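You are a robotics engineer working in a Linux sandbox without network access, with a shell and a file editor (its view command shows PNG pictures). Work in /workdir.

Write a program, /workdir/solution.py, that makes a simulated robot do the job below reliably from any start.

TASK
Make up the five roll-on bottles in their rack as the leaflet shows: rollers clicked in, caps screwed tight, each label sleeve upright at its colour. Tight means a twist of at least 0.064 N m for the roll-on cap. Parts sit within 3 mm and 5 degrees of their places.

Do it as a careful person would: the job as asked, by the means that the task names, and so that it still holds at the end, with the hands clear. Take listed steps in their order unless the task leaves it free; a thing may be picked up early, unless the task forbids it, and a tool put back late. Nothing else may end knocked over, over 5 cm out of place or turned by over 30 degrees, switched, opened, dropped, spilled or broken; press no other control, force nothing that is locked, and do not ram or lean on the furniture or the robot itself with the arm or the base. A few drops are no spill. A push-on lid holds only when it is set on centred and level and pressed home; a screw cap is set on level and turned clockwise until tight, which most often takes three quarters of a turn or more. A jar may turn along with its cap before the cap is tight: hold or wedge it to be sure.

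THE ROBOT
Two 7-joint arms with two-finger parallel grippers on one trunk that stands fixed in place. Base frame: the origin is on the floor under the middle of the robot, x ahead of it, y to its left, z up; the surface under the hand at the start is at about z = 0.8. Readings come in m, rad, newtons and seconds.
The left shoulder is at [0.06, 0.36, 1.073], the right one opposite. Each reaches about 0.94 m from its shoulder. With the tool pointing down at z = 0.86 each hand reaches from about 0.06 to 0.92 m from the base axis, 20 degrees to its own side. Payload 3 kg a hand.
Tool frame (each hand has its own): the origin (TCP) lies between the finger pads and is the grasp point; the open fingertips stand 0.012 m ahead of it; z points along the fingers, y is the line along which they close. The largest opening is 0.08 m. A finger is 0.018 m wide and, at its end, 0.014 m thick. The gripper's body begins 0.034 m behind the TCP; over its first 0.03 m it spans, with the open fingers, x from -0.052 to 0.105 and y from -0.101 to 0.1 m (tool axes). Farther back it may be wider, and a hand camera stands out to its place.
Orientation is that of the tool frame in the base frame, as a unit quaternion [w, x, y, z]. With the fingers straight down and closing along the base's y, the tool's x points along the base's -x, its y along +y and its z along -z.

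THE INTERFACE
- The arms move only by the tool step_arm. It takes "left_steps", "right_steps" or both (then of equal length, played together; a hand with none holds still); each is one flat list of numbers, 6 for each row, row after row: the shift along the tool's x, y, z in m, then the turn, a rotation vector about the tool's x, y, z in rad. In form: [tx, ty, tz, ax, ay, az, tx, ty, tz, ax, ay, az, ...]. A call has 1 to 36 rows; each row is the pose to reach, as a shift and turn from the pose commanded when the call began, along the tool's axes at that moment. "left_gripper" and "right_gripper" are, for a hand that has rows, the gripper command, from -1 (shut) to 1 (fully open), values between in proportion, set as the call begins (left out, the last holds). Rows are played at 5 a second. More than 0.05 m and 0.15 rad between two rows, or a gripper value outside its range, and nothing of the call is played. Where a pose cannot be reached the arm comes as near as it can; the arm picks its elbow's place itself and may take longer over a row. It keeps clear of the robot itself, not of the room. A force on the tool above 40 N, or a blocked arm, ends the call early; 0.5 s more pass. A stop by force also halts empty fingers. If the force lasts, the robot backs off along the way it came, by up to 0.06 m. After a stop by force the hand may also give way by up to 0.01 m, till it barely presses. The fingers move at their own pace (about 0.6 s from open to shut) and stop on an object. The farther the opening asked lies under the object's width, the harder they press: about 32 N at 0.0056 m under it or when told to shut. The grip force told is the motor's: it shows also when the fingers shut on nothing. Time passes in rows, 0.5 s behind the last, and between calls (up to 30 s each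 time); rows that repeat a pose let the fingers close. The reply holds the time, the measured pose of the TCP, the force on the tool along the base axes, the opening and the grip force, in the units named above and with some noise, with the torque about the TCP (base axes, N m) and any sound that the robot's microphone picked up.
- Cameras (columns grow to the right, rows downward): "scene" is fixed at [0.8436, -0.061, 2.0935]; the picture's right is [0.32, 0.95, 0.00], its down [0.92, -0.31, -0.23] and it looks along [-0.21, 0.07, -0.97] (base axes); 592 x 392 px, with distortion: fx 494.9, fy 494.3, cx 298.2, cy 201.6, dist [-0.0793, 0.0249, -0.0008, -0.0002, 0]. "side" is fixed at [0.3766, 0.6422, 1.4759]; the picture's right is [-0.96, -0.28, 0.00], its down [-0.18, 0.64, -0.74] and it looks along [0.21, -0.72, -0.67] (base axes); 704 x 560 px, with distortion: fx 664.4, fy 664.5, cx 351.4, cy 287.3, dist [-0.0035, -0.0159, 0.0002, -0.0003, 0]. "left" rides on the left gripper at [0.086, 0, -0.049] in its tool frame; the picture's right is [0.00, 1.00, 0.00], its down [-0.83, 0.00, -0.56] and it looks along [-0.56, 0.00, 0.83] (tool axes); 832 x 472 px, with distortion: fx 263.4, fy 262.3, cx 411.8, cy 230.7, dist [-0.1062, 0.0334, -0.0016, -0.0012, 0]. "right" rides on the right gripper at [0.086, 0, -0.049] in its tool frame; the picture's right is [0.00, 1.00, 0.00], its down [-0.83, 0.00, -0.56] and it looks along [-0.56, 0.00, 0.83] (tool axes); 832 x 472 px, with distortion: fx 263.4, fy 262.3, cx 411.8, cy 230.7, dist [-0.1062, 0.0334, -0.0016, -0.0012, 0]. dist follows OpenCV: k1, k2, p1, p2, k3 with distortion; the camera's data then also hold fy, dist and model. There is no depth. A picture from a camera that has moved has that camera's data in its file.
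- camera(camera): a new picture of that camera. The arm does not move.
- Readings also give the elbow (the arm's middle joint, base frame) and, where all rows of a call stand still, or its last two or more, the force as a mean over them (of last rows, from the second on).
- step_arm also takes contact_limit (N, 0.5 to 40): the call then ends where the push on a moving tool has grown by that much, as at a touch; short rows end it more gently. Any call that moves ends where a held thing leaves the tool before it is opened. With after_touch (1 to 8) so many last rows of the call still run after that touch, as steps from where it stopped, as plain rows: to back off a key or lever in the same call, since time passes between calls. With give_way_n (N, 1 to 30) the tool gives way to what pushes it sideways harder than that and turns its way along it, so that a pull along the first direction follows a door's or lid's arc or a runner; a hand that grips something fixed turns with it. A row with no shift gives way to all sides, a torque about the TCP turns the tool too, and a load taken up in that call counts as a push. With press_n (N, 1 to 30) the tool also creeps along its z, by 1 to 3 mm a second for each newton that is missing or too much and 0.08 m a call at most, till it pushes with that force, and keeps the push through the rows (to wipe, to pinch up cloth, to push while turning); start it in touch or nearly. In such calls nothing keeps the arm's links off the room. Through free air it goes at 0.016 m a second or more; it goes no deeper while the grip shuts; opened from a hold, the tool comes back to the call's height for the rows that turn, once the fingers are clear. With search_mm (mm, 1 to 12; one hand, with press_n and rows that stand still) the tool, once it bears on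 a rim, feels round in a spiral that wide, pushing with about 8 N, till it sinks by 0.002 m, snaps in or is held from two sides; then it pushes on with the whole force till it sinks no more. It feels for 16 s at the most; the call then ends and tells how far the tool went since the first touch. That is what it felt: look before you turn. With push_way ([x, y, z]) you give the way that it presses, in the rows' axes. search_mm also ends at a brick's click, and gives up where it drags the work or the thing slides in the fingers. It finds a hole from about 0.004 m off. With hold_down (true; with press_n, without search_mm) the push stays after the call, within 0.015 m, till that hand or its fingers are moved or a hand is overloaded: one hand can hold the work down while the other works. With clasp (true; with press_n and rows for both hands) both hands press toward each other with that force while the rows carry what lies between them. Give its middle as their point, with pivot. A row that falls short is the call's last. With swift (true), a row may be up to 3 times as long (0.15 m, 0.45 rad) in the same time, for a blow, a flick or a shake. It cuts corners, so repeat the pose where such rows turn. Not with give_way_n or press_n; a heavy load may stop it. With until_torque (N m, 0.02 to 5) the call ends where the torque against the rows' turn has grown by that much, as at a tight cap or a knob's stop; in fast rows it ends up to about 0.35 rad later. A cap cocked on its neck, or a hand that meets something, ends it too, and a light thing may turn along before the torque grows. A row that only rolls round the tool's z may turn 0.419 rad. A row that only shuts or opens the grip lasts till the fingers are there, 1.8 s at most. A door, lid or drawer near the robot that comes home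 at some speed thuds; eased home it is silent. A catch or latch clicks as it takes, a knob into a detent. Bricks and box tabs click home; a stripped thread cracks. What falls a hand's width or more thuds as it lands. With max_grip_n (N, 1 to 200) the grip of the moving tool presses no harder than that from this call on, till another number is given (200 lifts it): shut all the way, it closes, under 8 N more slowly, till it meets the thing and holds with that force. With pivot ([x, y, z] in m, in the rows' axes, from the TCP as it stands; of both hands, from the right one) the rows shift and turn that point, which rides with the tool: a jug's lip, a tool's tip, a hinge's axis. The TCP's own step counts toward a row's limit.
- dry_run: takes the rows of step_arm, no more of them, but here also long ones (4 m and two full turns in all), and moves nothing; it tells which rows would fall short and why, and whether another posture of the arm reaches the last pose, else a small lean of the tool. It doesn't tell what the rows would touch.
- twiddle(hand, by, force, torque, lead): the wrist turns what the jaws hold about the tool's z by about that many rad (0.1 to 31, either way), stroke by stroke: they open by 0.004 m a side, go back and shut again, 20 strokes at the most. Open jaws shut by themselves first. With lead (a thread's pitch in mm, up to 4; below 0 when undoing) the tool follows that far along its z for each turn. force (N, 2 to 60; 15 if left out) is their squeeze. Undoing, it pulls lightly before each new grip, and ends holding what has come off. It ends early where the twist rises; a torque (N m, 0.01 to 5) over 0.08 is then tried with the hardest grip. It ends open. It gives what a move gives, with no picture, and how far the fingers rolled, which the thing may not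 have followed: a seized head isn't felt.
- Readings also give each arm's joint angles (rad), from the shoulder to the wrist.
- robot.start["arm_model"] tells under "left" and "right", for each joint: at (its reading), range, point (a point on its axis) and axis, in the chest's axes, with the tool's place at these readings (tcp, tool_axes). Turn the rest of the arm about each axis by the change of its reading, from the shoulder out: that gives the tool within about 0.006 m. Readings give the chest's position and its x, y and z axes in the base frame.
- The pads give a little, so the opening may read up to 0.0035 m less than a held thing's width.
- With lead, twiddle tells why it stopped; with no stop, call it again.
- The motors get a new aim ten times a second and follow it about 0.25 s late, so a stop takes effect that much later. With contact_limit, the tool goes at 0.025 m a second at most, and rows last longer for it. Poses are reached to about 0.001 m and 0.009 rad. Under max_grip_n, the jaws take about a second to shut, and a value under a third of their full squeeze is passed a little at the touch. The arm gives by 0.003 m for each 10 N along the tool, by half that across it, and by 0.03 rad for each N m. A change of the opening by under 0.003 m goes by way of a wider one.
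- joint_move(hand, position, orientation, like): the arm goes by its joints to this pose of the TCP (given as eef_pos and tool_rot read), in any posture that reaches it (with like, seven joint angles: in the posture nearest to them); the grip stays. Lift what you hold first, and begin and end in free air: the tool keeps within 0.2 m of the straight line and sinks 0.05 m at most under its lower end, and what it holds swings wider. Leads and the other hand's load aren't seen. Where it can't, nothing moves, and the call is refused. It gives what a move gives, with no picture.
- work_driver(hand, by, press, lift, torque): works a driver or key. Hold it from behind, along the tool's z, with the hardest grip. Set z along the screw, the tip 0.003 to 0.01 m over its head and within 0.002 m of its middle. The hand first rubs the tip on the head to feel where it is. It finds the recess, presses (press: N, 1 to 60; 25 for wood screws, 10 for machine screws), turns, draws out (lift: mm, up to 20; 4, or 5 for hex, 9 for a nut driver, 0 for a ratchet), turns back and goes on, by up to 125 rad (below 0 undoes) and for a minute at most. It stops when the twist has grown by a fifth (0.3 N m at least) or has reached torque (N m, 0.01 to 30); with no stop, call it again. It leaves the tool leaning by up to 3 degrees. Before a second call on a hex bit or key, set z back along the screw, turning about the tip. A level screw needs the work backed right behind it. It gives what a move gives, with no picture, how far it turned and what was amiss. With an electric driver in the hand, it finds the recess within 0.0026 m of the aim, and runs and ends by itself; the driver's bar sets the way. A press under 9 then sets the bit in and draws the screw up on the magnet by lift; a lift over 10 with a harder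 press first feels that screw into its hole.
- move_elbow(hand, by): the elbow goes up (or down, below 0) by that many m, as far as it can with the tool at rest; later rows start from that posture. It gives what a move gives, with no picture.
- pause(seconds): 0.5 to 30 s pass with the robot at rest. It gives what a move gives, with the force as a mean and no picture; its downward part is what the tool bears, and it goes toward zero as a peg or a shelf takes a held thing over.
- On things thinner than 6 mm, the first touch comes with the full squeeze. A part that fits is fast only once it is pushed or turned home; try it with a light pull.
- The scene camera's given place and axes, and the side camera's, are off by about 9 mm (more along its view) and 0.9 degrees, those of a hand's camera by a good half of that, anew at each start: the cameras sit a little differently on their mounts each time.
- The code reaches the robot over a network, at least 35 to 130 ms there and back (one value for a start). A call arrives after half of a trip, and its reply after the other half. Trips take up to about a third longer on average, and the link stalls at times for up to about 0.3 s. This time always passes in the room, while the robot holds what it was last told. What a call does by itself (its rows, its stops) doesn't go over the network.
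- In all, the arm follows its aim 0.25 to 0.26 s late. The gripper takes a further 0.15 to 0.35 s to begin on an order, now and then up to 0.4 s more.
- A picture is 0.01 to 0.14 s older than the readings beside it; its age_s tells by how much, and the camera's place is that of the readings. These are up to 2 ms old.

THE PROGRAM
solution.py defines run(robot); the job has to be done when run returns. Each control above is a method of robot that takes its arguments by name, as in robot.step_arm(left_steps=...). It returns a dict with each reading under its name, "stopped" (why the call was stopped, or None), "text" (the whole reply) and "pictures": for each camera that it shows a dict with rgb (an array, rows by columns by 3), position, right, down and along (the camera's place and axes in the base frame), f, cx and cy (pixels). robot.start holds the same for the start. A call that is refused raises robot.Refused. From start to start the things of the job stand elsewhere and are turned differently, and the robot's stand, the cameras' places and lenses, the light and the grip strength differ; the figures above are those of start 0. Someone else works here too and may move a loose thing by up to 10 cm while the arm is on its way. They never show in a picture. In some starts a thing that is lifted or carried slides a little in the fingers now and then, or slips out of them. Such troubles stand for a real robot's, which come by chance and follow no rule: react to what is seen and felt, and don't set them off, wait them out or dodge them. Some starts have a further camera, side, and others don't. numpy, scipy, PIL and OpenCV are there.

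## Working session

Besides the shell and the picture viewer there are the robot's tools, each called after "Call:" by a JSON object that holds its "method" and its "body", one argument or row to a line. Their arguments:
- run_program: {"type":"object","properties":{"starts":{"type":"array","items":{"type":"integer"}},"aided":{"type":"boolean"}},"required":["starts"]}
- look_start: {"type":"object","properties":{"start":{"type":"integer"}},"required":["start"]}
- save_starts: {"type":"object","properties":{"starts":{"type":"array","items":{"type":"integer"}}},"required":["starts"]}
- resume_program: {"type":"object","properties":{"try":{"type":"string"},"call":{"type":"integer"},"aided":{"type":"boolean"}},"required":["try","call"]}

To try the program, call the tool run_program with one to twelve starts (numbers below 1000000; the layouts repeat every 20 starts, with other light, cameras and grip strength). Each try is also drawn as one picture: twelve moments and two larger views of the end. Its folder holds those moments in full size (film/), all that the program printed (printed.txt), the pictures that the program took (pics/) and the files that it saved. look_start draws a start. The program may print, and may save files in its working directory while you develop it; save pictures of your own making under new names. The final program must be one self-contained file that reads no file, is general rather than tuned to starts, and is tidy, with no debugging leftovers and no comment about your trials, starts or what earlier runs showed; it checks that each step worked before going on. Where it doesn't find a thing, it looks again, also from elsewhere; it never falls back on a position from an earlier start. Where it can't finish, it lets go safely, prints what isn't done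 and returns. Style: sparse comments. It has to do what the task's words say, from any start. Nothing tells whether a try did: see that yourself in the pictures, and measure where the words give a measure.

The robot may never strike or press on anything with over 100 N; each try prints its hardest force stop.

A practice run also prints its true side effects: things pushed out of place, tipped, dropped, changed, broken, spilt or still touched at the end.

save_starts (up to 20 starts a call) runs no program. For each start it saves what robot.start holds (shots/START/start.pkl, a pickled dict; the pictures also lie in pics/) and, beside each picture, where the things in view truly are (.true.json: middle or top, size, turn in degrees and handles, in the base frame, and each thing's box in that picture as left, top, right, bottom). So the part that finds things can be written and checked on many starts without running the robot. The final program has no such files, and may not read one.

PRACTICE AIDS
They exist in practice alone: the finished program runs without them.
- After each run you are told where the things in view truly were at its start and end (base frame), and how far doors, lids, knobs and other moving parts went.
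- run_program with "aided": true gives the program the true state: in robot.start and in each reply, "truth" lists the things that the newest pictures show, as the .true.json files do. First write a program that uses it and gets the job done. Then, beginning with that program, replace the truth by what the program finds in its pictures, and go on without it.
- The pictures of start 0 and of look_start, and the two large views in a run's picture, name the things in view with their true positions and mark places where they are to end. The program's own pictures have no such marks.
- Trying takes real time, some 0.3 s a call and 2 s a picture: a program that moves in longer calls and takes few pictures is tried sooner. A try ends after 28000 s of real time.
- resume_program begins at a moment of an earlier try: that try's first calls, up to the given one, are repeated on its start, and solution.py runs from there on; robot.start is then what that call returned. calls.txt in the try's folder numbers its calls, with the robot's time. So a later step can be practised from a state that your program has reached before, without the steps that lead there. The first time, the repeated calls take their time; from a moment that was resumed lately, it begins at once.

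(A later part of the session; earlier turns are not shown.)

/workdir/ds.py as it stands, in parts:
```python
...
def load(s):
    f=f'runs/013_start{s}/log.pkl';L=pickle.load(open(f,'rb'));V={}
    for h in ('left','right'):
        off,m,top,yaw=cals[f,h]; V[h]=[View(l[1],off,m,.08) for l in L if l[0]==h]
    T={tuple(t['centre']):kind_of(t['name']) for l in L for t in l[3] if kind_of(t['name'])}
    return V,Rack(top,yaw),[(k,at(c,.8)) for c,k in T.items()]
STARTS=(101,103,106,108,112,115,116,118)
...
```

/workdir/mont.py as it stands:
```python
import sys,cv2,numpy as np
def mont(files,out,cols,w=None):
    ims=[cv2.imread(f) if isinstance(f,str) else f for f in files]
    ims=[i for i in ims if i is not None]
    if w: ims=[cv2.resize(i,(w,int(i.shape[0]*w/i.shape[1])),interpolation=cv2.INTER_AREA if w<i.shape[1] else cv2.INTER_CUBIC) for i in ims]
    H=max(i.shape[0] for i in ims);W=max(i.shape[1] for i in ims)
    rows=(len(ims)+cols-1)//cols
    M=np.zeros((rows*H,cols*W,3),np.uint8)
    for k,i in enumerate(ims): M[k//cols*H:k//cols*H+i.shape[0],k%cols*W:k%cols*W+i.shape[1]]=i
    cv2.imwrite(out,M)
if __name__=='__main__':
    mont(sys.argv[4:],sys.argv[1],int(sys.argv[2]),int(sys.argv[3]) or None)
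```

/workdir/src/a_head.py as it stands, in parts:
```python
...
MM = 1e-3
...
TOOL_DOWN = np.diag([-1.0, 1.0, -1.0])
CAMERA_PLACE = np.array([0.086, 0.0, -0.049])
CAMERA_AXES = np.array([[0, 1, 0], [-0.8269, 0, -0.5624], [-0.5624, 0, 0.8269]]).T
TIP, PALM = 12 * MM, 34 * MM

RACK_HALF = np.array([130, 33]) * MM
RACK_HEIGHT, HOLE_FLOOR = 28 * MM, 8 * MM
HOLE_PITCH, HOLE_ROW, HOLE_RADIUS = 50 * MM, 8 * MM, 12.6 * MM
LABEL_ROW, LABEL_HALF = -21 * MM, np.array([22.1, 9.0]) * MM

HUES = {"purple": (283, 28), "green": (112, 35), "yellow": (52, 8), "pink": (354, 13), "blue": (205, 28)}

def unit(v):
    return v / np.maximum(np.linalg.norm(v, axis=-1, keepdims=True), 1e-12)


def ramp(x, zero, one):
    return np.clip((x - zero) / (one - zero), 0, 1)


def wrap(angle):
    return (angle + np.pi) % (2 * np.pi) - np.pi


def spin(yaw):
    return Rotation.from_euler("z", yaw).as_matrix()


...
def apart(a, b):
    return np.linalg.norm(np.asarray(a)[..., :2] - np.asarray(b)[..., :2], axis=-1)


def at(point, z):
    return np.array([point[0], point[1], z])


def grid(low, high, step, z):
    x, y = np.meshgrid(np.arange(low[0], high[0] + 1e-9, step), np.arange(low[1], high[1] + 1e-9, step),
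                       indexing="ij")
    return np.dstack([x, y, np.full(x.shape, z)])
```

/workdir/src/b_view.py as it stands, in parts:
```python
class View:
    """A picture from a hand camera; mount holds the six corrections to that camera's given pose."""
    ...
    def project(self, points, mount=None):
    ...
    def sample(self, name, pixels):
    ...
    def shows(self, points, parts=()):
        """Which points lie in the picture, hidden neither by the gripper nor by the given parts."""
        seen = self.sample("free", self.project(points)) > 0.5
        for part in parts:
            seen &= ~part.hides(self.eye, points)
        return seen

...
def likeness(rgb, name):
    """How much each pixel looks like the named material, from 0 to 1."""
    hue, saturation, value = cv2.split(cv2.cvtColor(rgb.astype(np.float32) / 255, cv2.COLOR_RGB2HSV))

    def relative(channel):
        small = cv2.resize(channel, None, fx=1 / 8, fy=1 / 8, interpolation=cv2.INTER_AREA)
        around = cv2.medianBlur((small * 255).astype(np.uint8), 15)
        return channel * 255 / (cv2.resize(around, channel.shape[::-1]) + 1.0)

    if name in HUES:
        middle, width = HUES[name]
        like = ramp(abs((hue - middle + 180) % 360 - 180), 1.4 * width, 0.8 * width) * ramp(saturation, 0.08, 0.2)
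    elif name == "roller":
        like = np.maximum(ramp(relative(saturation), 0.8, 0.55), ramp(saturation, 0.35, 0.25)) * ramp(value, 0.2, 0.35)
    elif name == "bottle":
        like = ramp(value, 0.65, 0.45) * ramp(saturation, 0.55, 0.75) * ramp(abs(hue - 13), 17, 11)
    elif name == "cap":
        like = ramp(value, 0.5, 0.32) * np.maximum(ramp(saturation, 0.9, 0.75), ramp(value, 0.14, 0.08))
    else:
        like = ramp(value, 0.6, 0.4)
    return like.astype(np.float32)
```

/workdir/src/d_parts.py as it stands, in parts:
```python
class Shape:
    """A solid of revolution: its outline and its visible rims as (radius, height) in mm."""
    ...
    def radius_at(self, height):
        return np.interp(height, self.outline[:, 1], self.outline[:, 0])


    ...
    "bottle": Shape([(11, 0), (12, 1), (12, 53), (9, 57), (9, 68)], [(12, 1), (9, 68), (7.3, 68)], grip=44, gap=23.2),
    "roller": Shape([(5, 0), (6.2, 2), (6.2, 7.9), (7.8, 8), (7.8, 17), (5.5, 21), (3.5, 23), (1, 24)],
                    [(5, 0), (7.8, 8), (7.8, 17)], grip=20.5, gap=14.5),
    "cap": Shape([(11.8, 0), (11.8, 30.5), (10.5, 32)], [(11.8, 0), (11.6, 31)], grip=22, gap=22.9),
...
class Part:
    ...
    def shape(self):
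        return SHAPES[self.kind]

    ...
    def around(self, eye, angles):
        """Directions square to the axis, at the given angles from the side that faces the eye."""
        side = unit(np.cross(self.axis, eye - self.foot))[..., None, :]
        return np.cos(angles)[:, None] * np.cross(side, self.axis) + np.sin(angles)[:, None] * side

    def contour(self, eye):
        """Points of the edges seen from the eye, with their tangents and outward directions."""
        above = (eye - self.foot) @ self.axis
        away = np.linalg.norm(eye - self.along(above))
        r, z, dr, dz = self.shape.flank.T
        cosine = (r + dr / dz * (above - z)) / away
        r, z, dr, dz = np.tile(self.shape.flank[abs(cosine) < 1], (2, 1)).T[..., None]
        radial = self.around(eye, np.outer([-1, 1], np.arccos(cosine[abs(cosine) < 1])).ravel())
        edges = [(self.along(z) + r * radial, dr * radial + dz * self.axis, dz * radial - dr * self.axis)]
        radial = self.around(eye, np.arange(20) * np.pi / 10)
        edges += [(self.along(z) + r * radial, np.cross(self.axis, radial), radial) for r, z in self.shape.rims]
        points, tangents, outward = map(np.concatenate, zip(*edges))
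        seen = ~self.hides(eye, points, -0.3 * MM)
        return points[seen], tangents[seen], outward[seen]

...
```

View /workdir/tmp/m.png

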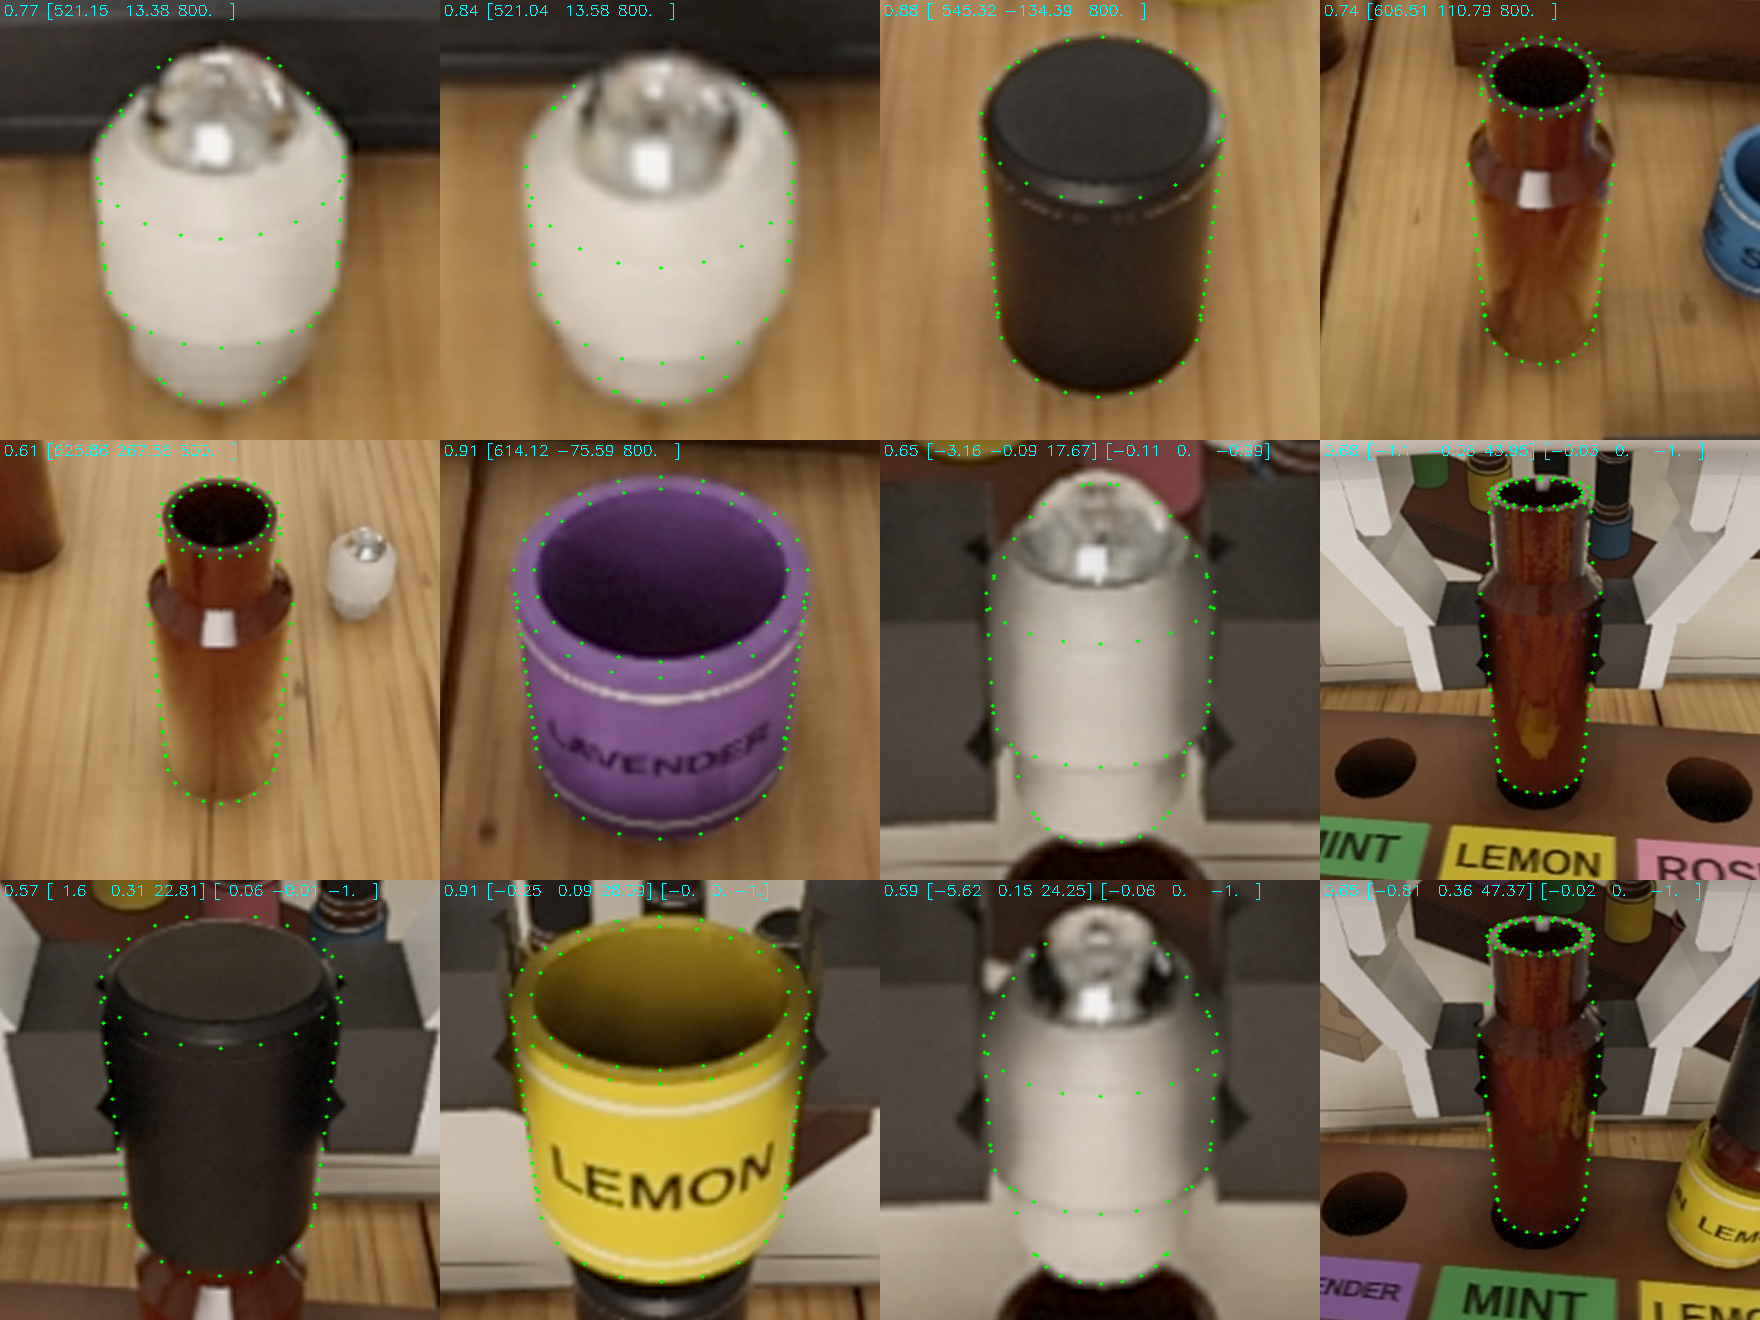

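```bash
cd /workdir && python - <<'E'
s=open('src/d_parts.py').read()
s=s.replace('''Shape([(5, 0), (6.2, 2), (6.2, 7.9), (7.8, 8), (7.8, 17), (5.5, 21), (3.5, 23), (1, 24)],
                    [(5, 0), (7.8, 8), (7.8, 17)],''','''Shape([(5.2, 0), (6.3, 2), (6.3, 7.9), (8, 8), (8, 16.3), (6, 21), (4.7, 21.1), (3.3, 23), (1, 24)],
                    [(5.2, 0), (8, 8), (4.9, 21.1)],''')
open('src/d_parts.py','w').write(s)
s=open('src/b_view.py').read()
s=s.replace('''        middle, width = HUES[name]
        like = ramp(abs((hue - middle + 180) % 360 - 180), 1.4 * width, 0.8 * width) * ramp(saturation, 0.08, 0.2)''','''        middle, width, vivid = HUES[name]
        like = ramp(abs((hue - middle + 180) % 360 - 180), 1.4 * width, 0.8 * width) * ramp(saturation, vivid - 0.12, vivid)''')
open('src/b_view.py','w').write(s)
s=open('src/a_head.py').read()
s=s.replace('''HUES = {"purple": (283, 28), "green": (112, 35), "yellow": (52, 8), "pink": (354, 13), "blue": (205, 28)}''','''# Middle and half width of the hue in degrees, and least saturation.
HUES = {"purple": (283, 28, 0.2), "green": (112, 35, 0.2), "yellow": (51, 8, 0.55), "pink": (354, 13, 0.2),
        "blue": (205, 28, 0.2)}''')
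open('src/a_head.py','w').write(s)
E
python - <<'E'
exec(open('ds.py').read())
for s in STARTS:
    V,rack,T=load(s);vs=V['left'][1:3]+V['right'][1:3];t=time.time()
    for v in vs: v.maps['soft']=cv2.GaussianBlur(v.rgb.mean(2).astype(np.float32),(0,0),1.5)
    U=grid((-.17,.01),(.17,.14),.01,0).reshape(-1,3)
    best=[]
    for yaw in np.radians(np.arange(-10,10.1,2)):
      for lean in np.radians(np.arange(0,41,2)):
        d=np.arange(.04,.2,.004)
        P=at(rack.top,.8)+(np.c_[U[:,1]*np.tan(lean),U[:,0],U[:,1]]+d[:,None,None]*[1,0,0])@spin(yaw).T
        I=np.array([np.where(v.shows(P),v.sample('soft',v.project(P)),np.nan) for v in vs])
        I=I/np.nanmedian(I,-1,keepdims=True)
        e=np.nanmean(np.minimum(abs(I[1:]-I[:-1]),.3),(0,2))
        best.append((e.min(),d[e.argmin()],np.degrees(yaw),np.degrees(lean)))
    print(s,np.round(np.degrees(rack.yaw)%180-90,1),np.array(min(best))*[100,1e3,1,1],round(time.time()-t,1))
E
```

```text
101 -3.0 [ 4.61 76.    0.   16.  ] 1.9
103 1.5 [ 5.61 52.    0.   24.  ] 2.0
106 -3.3 [ 3.07 84.    0.   12.  ] 1.8
108 0.8 [ 4.06 52.    2.   24.  ] 1.8
112 0.5 [ 3.27 56.    2.   20.  ] 1.8
115 4.1 [ 3.43 64.    2.   18.  ] 1.9
116 -3.0 [ 5.2 72.   0.  12. ] 1.9
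118 0.0 [ 3.47 64.    0.   18.  ] 1.8
```

```bash
cd /workdir && python - <<'E'
exec(open('ds.py').read())
import warnings;warnings.simplefilter('ignore')
from scipy.optimize import minimize
ims=[]
for s in STARTS:
    V,rack,T=load(s);vs=V['left'][2:7]+V['right'][2:7];t=time.time()
    for v in vs: v.maps['soft']=cv2.GaussianBlur(v.rgb.mean(2).astype(np.float32),(0,0),1.5)
    U=grid((-.17,.01),(.17,.2),.004,0).reshape(-1,3)
    def pts(x,U): return at(rack.top,.8)+(np.stack([(U[...,1]-.075)*np.tan(np.radians(x[2]))+x[0]*MM,U[...,0],U[...,1]],-1))@spin(np.radians(x[1])).T
    def f(x):
        P=pts(x,U)
        I=np.array([np.where(v.shows(P),v.sample('soft',v.project(P)),np.nan) for v in vs])
        I=I/np.nanpercentile(I,70,axis=-1,keepdims=True)
        return np.nanmean(np.minimum(abs(I-np.nanmean(I,0)),.3))
    r=minimize(f,[90,0,18],method='Nelder-Mead',options=dict(initial_simplex=np.array([90,0,18])+np.vstack([np.zeros(3),np.diag([8,2,4])]),xatol=.1,fatol=1e-4))
    print(s,np.round(np.degrees(rack.yaw)%180-90,1),r.x,round(r.fun,3),'base',round(r.x[0]-75*np.tan(np.radians(r.x[2]))))
    P=pts(r.x,grid((-.3,-.02),(.3,.36),.0015,0))
    I=np.nanmedian([np.where(v.shows(P)[...,None],v.sample('rgb',v.project(P)),np.nan) for v in V['left'][:7]+V['right'][:7]],0)
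    ims.append(np.nan_to_num(I).clip(0,255).astype(np.uint8).transpose(1,0,2)[::-1,::-1,::-1].copy())
mont(ims,'tmp/m.png',4)
E
```

```text
101 -3.0 [98.49  0.42 18.56] 0.032 base 73
103 1.5 [85.64  0.02 20.88] 0.034 base 57
106 -3.3 [100.85  -0.39  18.84] 0.027 base 75
108 0.8 [79.54 -0.78 19.48] 0.034 base 53
112 0.5 [82.98  2.43 19.05] 0.035 base 57
115 4.1 [86.29  0.26 19.28] 0.028 base 60
116 -3.0 [87.13 -1.64 18.98] 0.035 base 61
118 0.0 [88.36 -0.01 19.54] 0.032 base 62
```

```bash
cd /workdir
cat > src/e_hand.py <<'E'
class Setback(Exception):
    """A step did not go as planned."""


@dataclass
class Pose:
    """A place of the TCP; lean tips the fingers away from the camera's side."""
    place: np.ndarray
    yaw: float = 0.0
    lean: float = 0.0

    @property
    def axes(self):
        return Rotation.from_euler("ZY", [self.yaw, -self.lean]).as_matrix() @ TOOL_DOWN

    def shifted(self, shift):
        return Pose(self.place + shift, self.yaw, self.lean)

    def at_height(self, z):
        return Pose(at(self.place, z), self.yaw, self.lean)

    def way_to(self, goal, step, turn):
        shift, yaw, lean = goal.place - self.place, goal.yaw - self.yaw, goal.lean - self.lean
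        count = int(max(np.linalg.norm(shift) / step, np.hypot(yaw, lean) / turn)) + 1
        return [Pose(self.place + shift * t, self.yaw + yaw * t, self.lean + lean * t)
                for t in np.arange(1, count + 1) / count]

    def to_world(self, part):
        return Part(part.kind, self.place + self.axes @ part.foot, self.axes @ part.axis)

    def to_tool(self, part):
        return Part(part.kind, (part.foot - self.place) @ self.axes, part.axis @ self.axes)


class Hand:
    def __init__(self, robot, name):
        self.robot, self.name, self.side = robot, name, 1 if name == "left" else -1
        start = robot.start
        self.shoulder = np.add(start["chest position"], start["arm_model"][name]["point"][0])
        self.home = Pose(self.shoulder + [0.36, 0.06 * self.side, 0])
        self.mount, self.load, self.sounds = np.zeros(6), None, ""
        self.read(start)
        self.offset = self.place + self.axes @ CAMERA_PLACE - start["pictures"][name]["position"]

    def read(self, reply):
        self.place = np.array(reply[f"{self.name}_eef_pos"])
        self.axes = Rotation.from_quat(np.roll(reply[f"{self.name}_tool_rot"], -1)).as_matrix()
        self.gap = reply[f"{self.name}_finger_gap"]
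        self.force = np.array(reply[f"{self.name}_contact_force"])
        self.sounds += str(reply.get("heard", ""))

    def easiest_yaw(self, place):
        away = place - self.shoulder
        return np.arctan2(away[1], away[0]) - self.side * np.pi / 4

    def unwound(self, pose):
        middle = self.easiest_yaw(pose.place)
        return Pose(pose.place, middle + wrap(pose.yaw - middle), pose.lean)

    @property
    def pose(self):
        yaw = np.arctan2(-self.axes[0, 1], self.axes[1, 1])
        return self.unwound(Pose(self.place, yaw, np.arctan2(-self.axes[2, 0], -self.axes[2, 2])))

    def reaches(self, pose, spare=0.0):
        along = pose.axes[:, 2]
        arm = pose.place - WRIST_BACK * along - self.shoulder
        stretch = np.hypot(arm @ along, np.linalg.norm(np.cross(arm, along)) - WRIST_ASIDE)
        return 0.25 < stretch < STRETCH - spare and abs(pose.yaw - self.easiest_yaw(pose.place)) < WRIST_TURN

    def within_reach(self, pose):
        while not self.reaches(pose, 0.01) and apart(pose.place, self.shoulder) > 0.5:
            pose = pose.shifted(unit(at(self.shoulder - pose.place, 0)) * 5 * MM)
        return pose

    def rows(self, poses):
        return [np.r_[(pose.place - self.place) @ self.axes, Rotation.from_matrix(self.axes.T @ pose.axes).as_rotvec()]
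                for pose in poses]

    def play(self, rows, gap=None, **options):
        options[f"{self.name}_steps"] = np.ravel(rows).tolist()
        if gap is not None:
            options[f"{self.name}_gripper"] = float(np.clip(2 * gap / WIDE - 1, -1, 1))
        reply = self.robot.step_arm(**options)
        self.read(reply)
        return reply["stopped"]

    def follow(self, poses, gap=None, **options):
        """Go through the poses; tells why the arm stopped early, if it did."""
        for first in range(0, len(poses), 20):
            stopped = self.play(self.rows(poses[first:first + 20]), gap, **options)
            if stopped:
                return stopped
        return None

    def go(self, *goals, gap=None):
        poses = [self.pose]
        for goal in goals:
            poses += poses[-1].way_to(goal, 0.025 if self.load else 0.04, 0.13) + [goal]
        stopped = self.follow(poses[1:], gap)
        if stopped or np.linalg.norm(self.place - goals[-1].place) > 8 * MM:
            raise Setback(f"the {self.name} arm stopped short: {stopped}")

    def settle(self, goal, within=0.25 * MM):
        for _ in range(5):
            if apart(self.place, goal.place) < within:
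                break
            self.follow([goal] * 2)

    def lower(self, goal, force=3.0):
        """Go down gently; tells whether something was touched."""
        return bool(self.follow(self.pose.way_to(goal, 3 * MM, 0.05), contact_limit=force))

    def grip(self, gap):
        self.play(np.zeros((4, 6)), gap)

    def look(self):
        picture = self.robot.camera(camera=self.name)["pictures"][self.name]
        return View(picture, self.offset, self.mount, self.gap)


def gripper_boxes(gap):
    """Middles and half sizes, in the tool frame, of the fingers, palm, side block, camera, its strut and the wrist."""
    face = gap / 2 / MM
    finger = [(-9, 9, face, face + 14.5, -5, 12), (-10, 10, face, face + 20, -13, -5), (-11, 11, face + 3, face + 26, -34, -13)]
    boxes = finger + [(x0, x1, -y1, -y0, z0, z1) for x0, x1, y0, y1, z0, z1 in finger] + [
        (-20, 20, -102, 102, -107, -34), (-52, -20, -17, 17, -80, -44), (75, 97, -13, 13, -60, -46),
        (70, 108, -13, 13, -80, -60), (20, 70, -8, 8, -92, -62), (-48, 48, -90, 90, -260, -107)]
    boxes = np.reshape(boxes, (-1, 3, 2)) * MM
    return boxes.mean(2), np.diff(boxes)[..., 0] / 2


def clearance(pose, gap, obstacles, table):
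    """The least distance of the gripper from the obstacle points; negative if it would meet the table."""
    middles, halves = gripper_boxes(gap)
    axes = pose.axes
    if (pose.place[2] + middles @ axes[2] - halves @ abs(axes[2])).min() < table + 0.5 * MM:
        return -1.0
    local = (obstacles[apart(obstacles, pose.place) < 0.14 + 0.25 * abs(pose.lean)] - pose.place) @ axes
    return np.sqrt((np.maximum(abs(local[:, None] - middles) - halves, 0) ** 2).sum(-1).min(initial=1))


def poses_holding(load, goal):
    """The poses of the tool that bring a part held like this to the goal."""
    slant = np.arctan2(-load.axis[0], -load.axis[2])
    if abs(goal.axis[2]) > 0.5:
        ways = [(yaw, slant if goal.axis[2] > 0 else wrap(slant + np.pi)) for yaw in np.radians(np.arange(-180, 180, 6))]
    else:
        heading = np.arctan2(goal.axis[1], goal.axis[0])
        ways = [(heading, wrap(slant - np.pi / 2)), (heading + np.pi, wrap(slant + np.pi / 2))]
    poses = [Pose(goal.foot, yaw, lean) for yaw, lean in ways if abs(lean) < 1]
    return [pose.shifted(-pose.axes @ load.foot) for pose in poses]


E
python - <<'E'
s=open('src/a_head.py').read()
s=s.replace("TIP, PALM = 12 * MM, 34 * MM\n","TIP, WIDE = 12 * MM, 80 * MM\nWRIST_BACK, WRIST_ASIDE, WRIST_TURN, STRETCH = 0.207, 0.088, 2.55, 0.708\n")
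s=s.replace("RACK_HEIGHT, HOLE_FLOOR = 28 * MM, 8 * MM\n","RACK_HEIGHT = 28 * MM\n")
s=s.replace("\n# Middle and half",'''LEAFLET_HALF_WIDTH = 0.23

# The steps in the leaflet's order, with the height of each part's foot over the table once it is in place.
SEATS = {"bottle": 8 * MM, "roller": 68 * MM, "cap": 64 * MM, "sleeve": 28 * MM}
# Middle and half''')
open('src/a_head.py','w').write(s)
s=open('src/d_parts.py').read()
s=s.replace('''    def contour(self, eye):''','''    def surface(self):
        radial = self.around(self.foot + [0.3, 0.2, 1], np.arange(12) * np.pi / 6)
        heights = np.linspace(0, self.shape.height - MM, int(self.shape.height / (12 * MM)) + 2)
        return np.vstack([self.along(z + MM) + self.shape.radius_at(z) * radial for z in heights])

    def contour(self, eye):''')
open('src/d_parts.py','w').write(s)
E
grep -h "stop\|STOP\|heard" runs/00[7-9]*/out.txt runs/01[0-2]*/out.txt 2>/dev/null| cut -c1-330 | awk 'NR%4==1' | head -14; python - <<'E'
exec(open('/workdir/ds.py').read())
for k in (0,1,2,3):
    s=pickle.load(open(f'shots/{k}/start.pkl','rb'))
    for h in('left','right'):
        M=Rotation.from_quat(np.roll(s[h+'_tool_rot'],-1)).as_matrix();print((s[h+'_eef_pos']+M@CAMERA_PLACE-s['pictures'][h]['position'])*1e3,end=' ')
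    print()
print(pickle.load(open('tmp/cal_s0.pkl','rb'))[0]*1e3)
L=pickle.load(open('runs/013_start101/log.pkl','rb'))
print(np.array([l[2][0]+l[2][1]@CAMERA_PLACE-l[1]['position'] for l in L]).T*1e3)
E
```

```text
down 99.1 [718.    0.  895.8] yaw 0.00 [-0.6, 0.7, -0.3] -0.03 0.0231 32.0 stopped in row 11 (left hand): the force on the tool changed by as much as was asked; the commanded pose now lies on the row's line, as far along as the tool got ('bottle', [0.719, 0.0, 0.842], -49.0, 0) ('insert', [0.719, 0.0, 0.881], -100.0, 0) ('on cap
press20 95.5 [718.6  -0.  904.5] yaw -0.01 [-0.4, -0.1, 2.6] 0.04 0.0 22.4 stopped in row 9 (left hand): CONTACT ('bottle', [0.718, 0.0, 0.842], -49.0, 1) ('insert', [0.718, 0.0, 0.88], -100.0, 1)
turn [10, 0.04] 0.03 302.2 [719.5   0.7 889.8] [0.2, 0.7, 1.6] 0.0 bottle 172.0 cap -102.0 turned 0.0 [0.72, 0.0, 0.881] 1 stopped in row 2 (left hand): the torque grew by the amount asked; the None
turn [20, 0.08] 0.11 324.3 [721.7  -0.6 888.9] [0.3, 0.8, 1.4] 0.02 bottle 126.0 cap -149.0 turned 1.0 [0.721, -0.001, 0.88] 0 stopped in row 3 (left hand): the torque grew by the amount asked; the None
turn [28, 0.04] 0.01 344.4 [721.7  -0.8 889.8] [0.4, -0.1, 4.0] 0.0 bottle 69.0 cap 155.0 turned 0.0 [0.722, -0.001, 0.881] 1 stopped in row 2 (left hand): the torque grew by the amount asked; the None
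turn [28, 0.13] 0.11 348.9 [723.6  -1.2 889.5] [-0.9, 0.7, 3.7] 0.01 bottle 49.0 cap 134.0 turned 1.0 [0.723, -0.002, 0.881] 1 stopped in row 3 (left hand): the torque grew by the amount asked; the None
down 410.7 [730.7  47.1 874.1] yaw -0.00 [-0.1, 0.2, -0.3] 0.02 0.023 32.8 stopped in row 3 (left hand): CONTACT ('bottle', [0.73, 0.047, 0.861], -54.0, 0)
down 440.5 [730.3  47.5 889.2] yaw -0.00 [0.1, -0.1, 3.6] -0.01 0.0143 32.3 stopped in row 5 (left hand): CONTACT ('bottle', [0.73, 0.047, 0.842], -55.0, 1) ('insert', [0.731, 0.047, 0.881], 178.0, 1)
[ 0.5 -0.6 -0.5] [ 0.5 -0.3 -0.1] 
[ 0.2  0.8 -0.3] [-0.5  0.8 -0. ] 
[ 0.8 -0.1 -0.6] [ 0.5  0.7 -0.2] 
[ 0.3 -0.6 -0.1] [ 0.4 -0.4  0.1] 
[ 0.46 -0.49 -0.46]
[[-0.2  -0.1  -0.2   0.11 -0.46 -0.05 -0.3  -0.4  -0.21 -0.04 -0.09 -0.4  -0.8  -0.7  -0.63 -0.43 -0.57 -0.3  -0.3  -0.48 -0.18]
 [ 0.6   0.6   0.6   0.72  0.88  0.72  0.57  0.53  0.48  0.77  0.56  0.3   0.4   0.4   0.15  0.29  0.33  0.33  0.06  0.2   0.36]
 [-0.1  -0.3  -0.6  -0.31 -0.28 -0.45 -0.38 -0.45 -0.47 -0.46 -0.39 -0.    0.3   0.   -0.26  0.2   0.26  0.13  0.06 -0.14 -0.4 ]]
```

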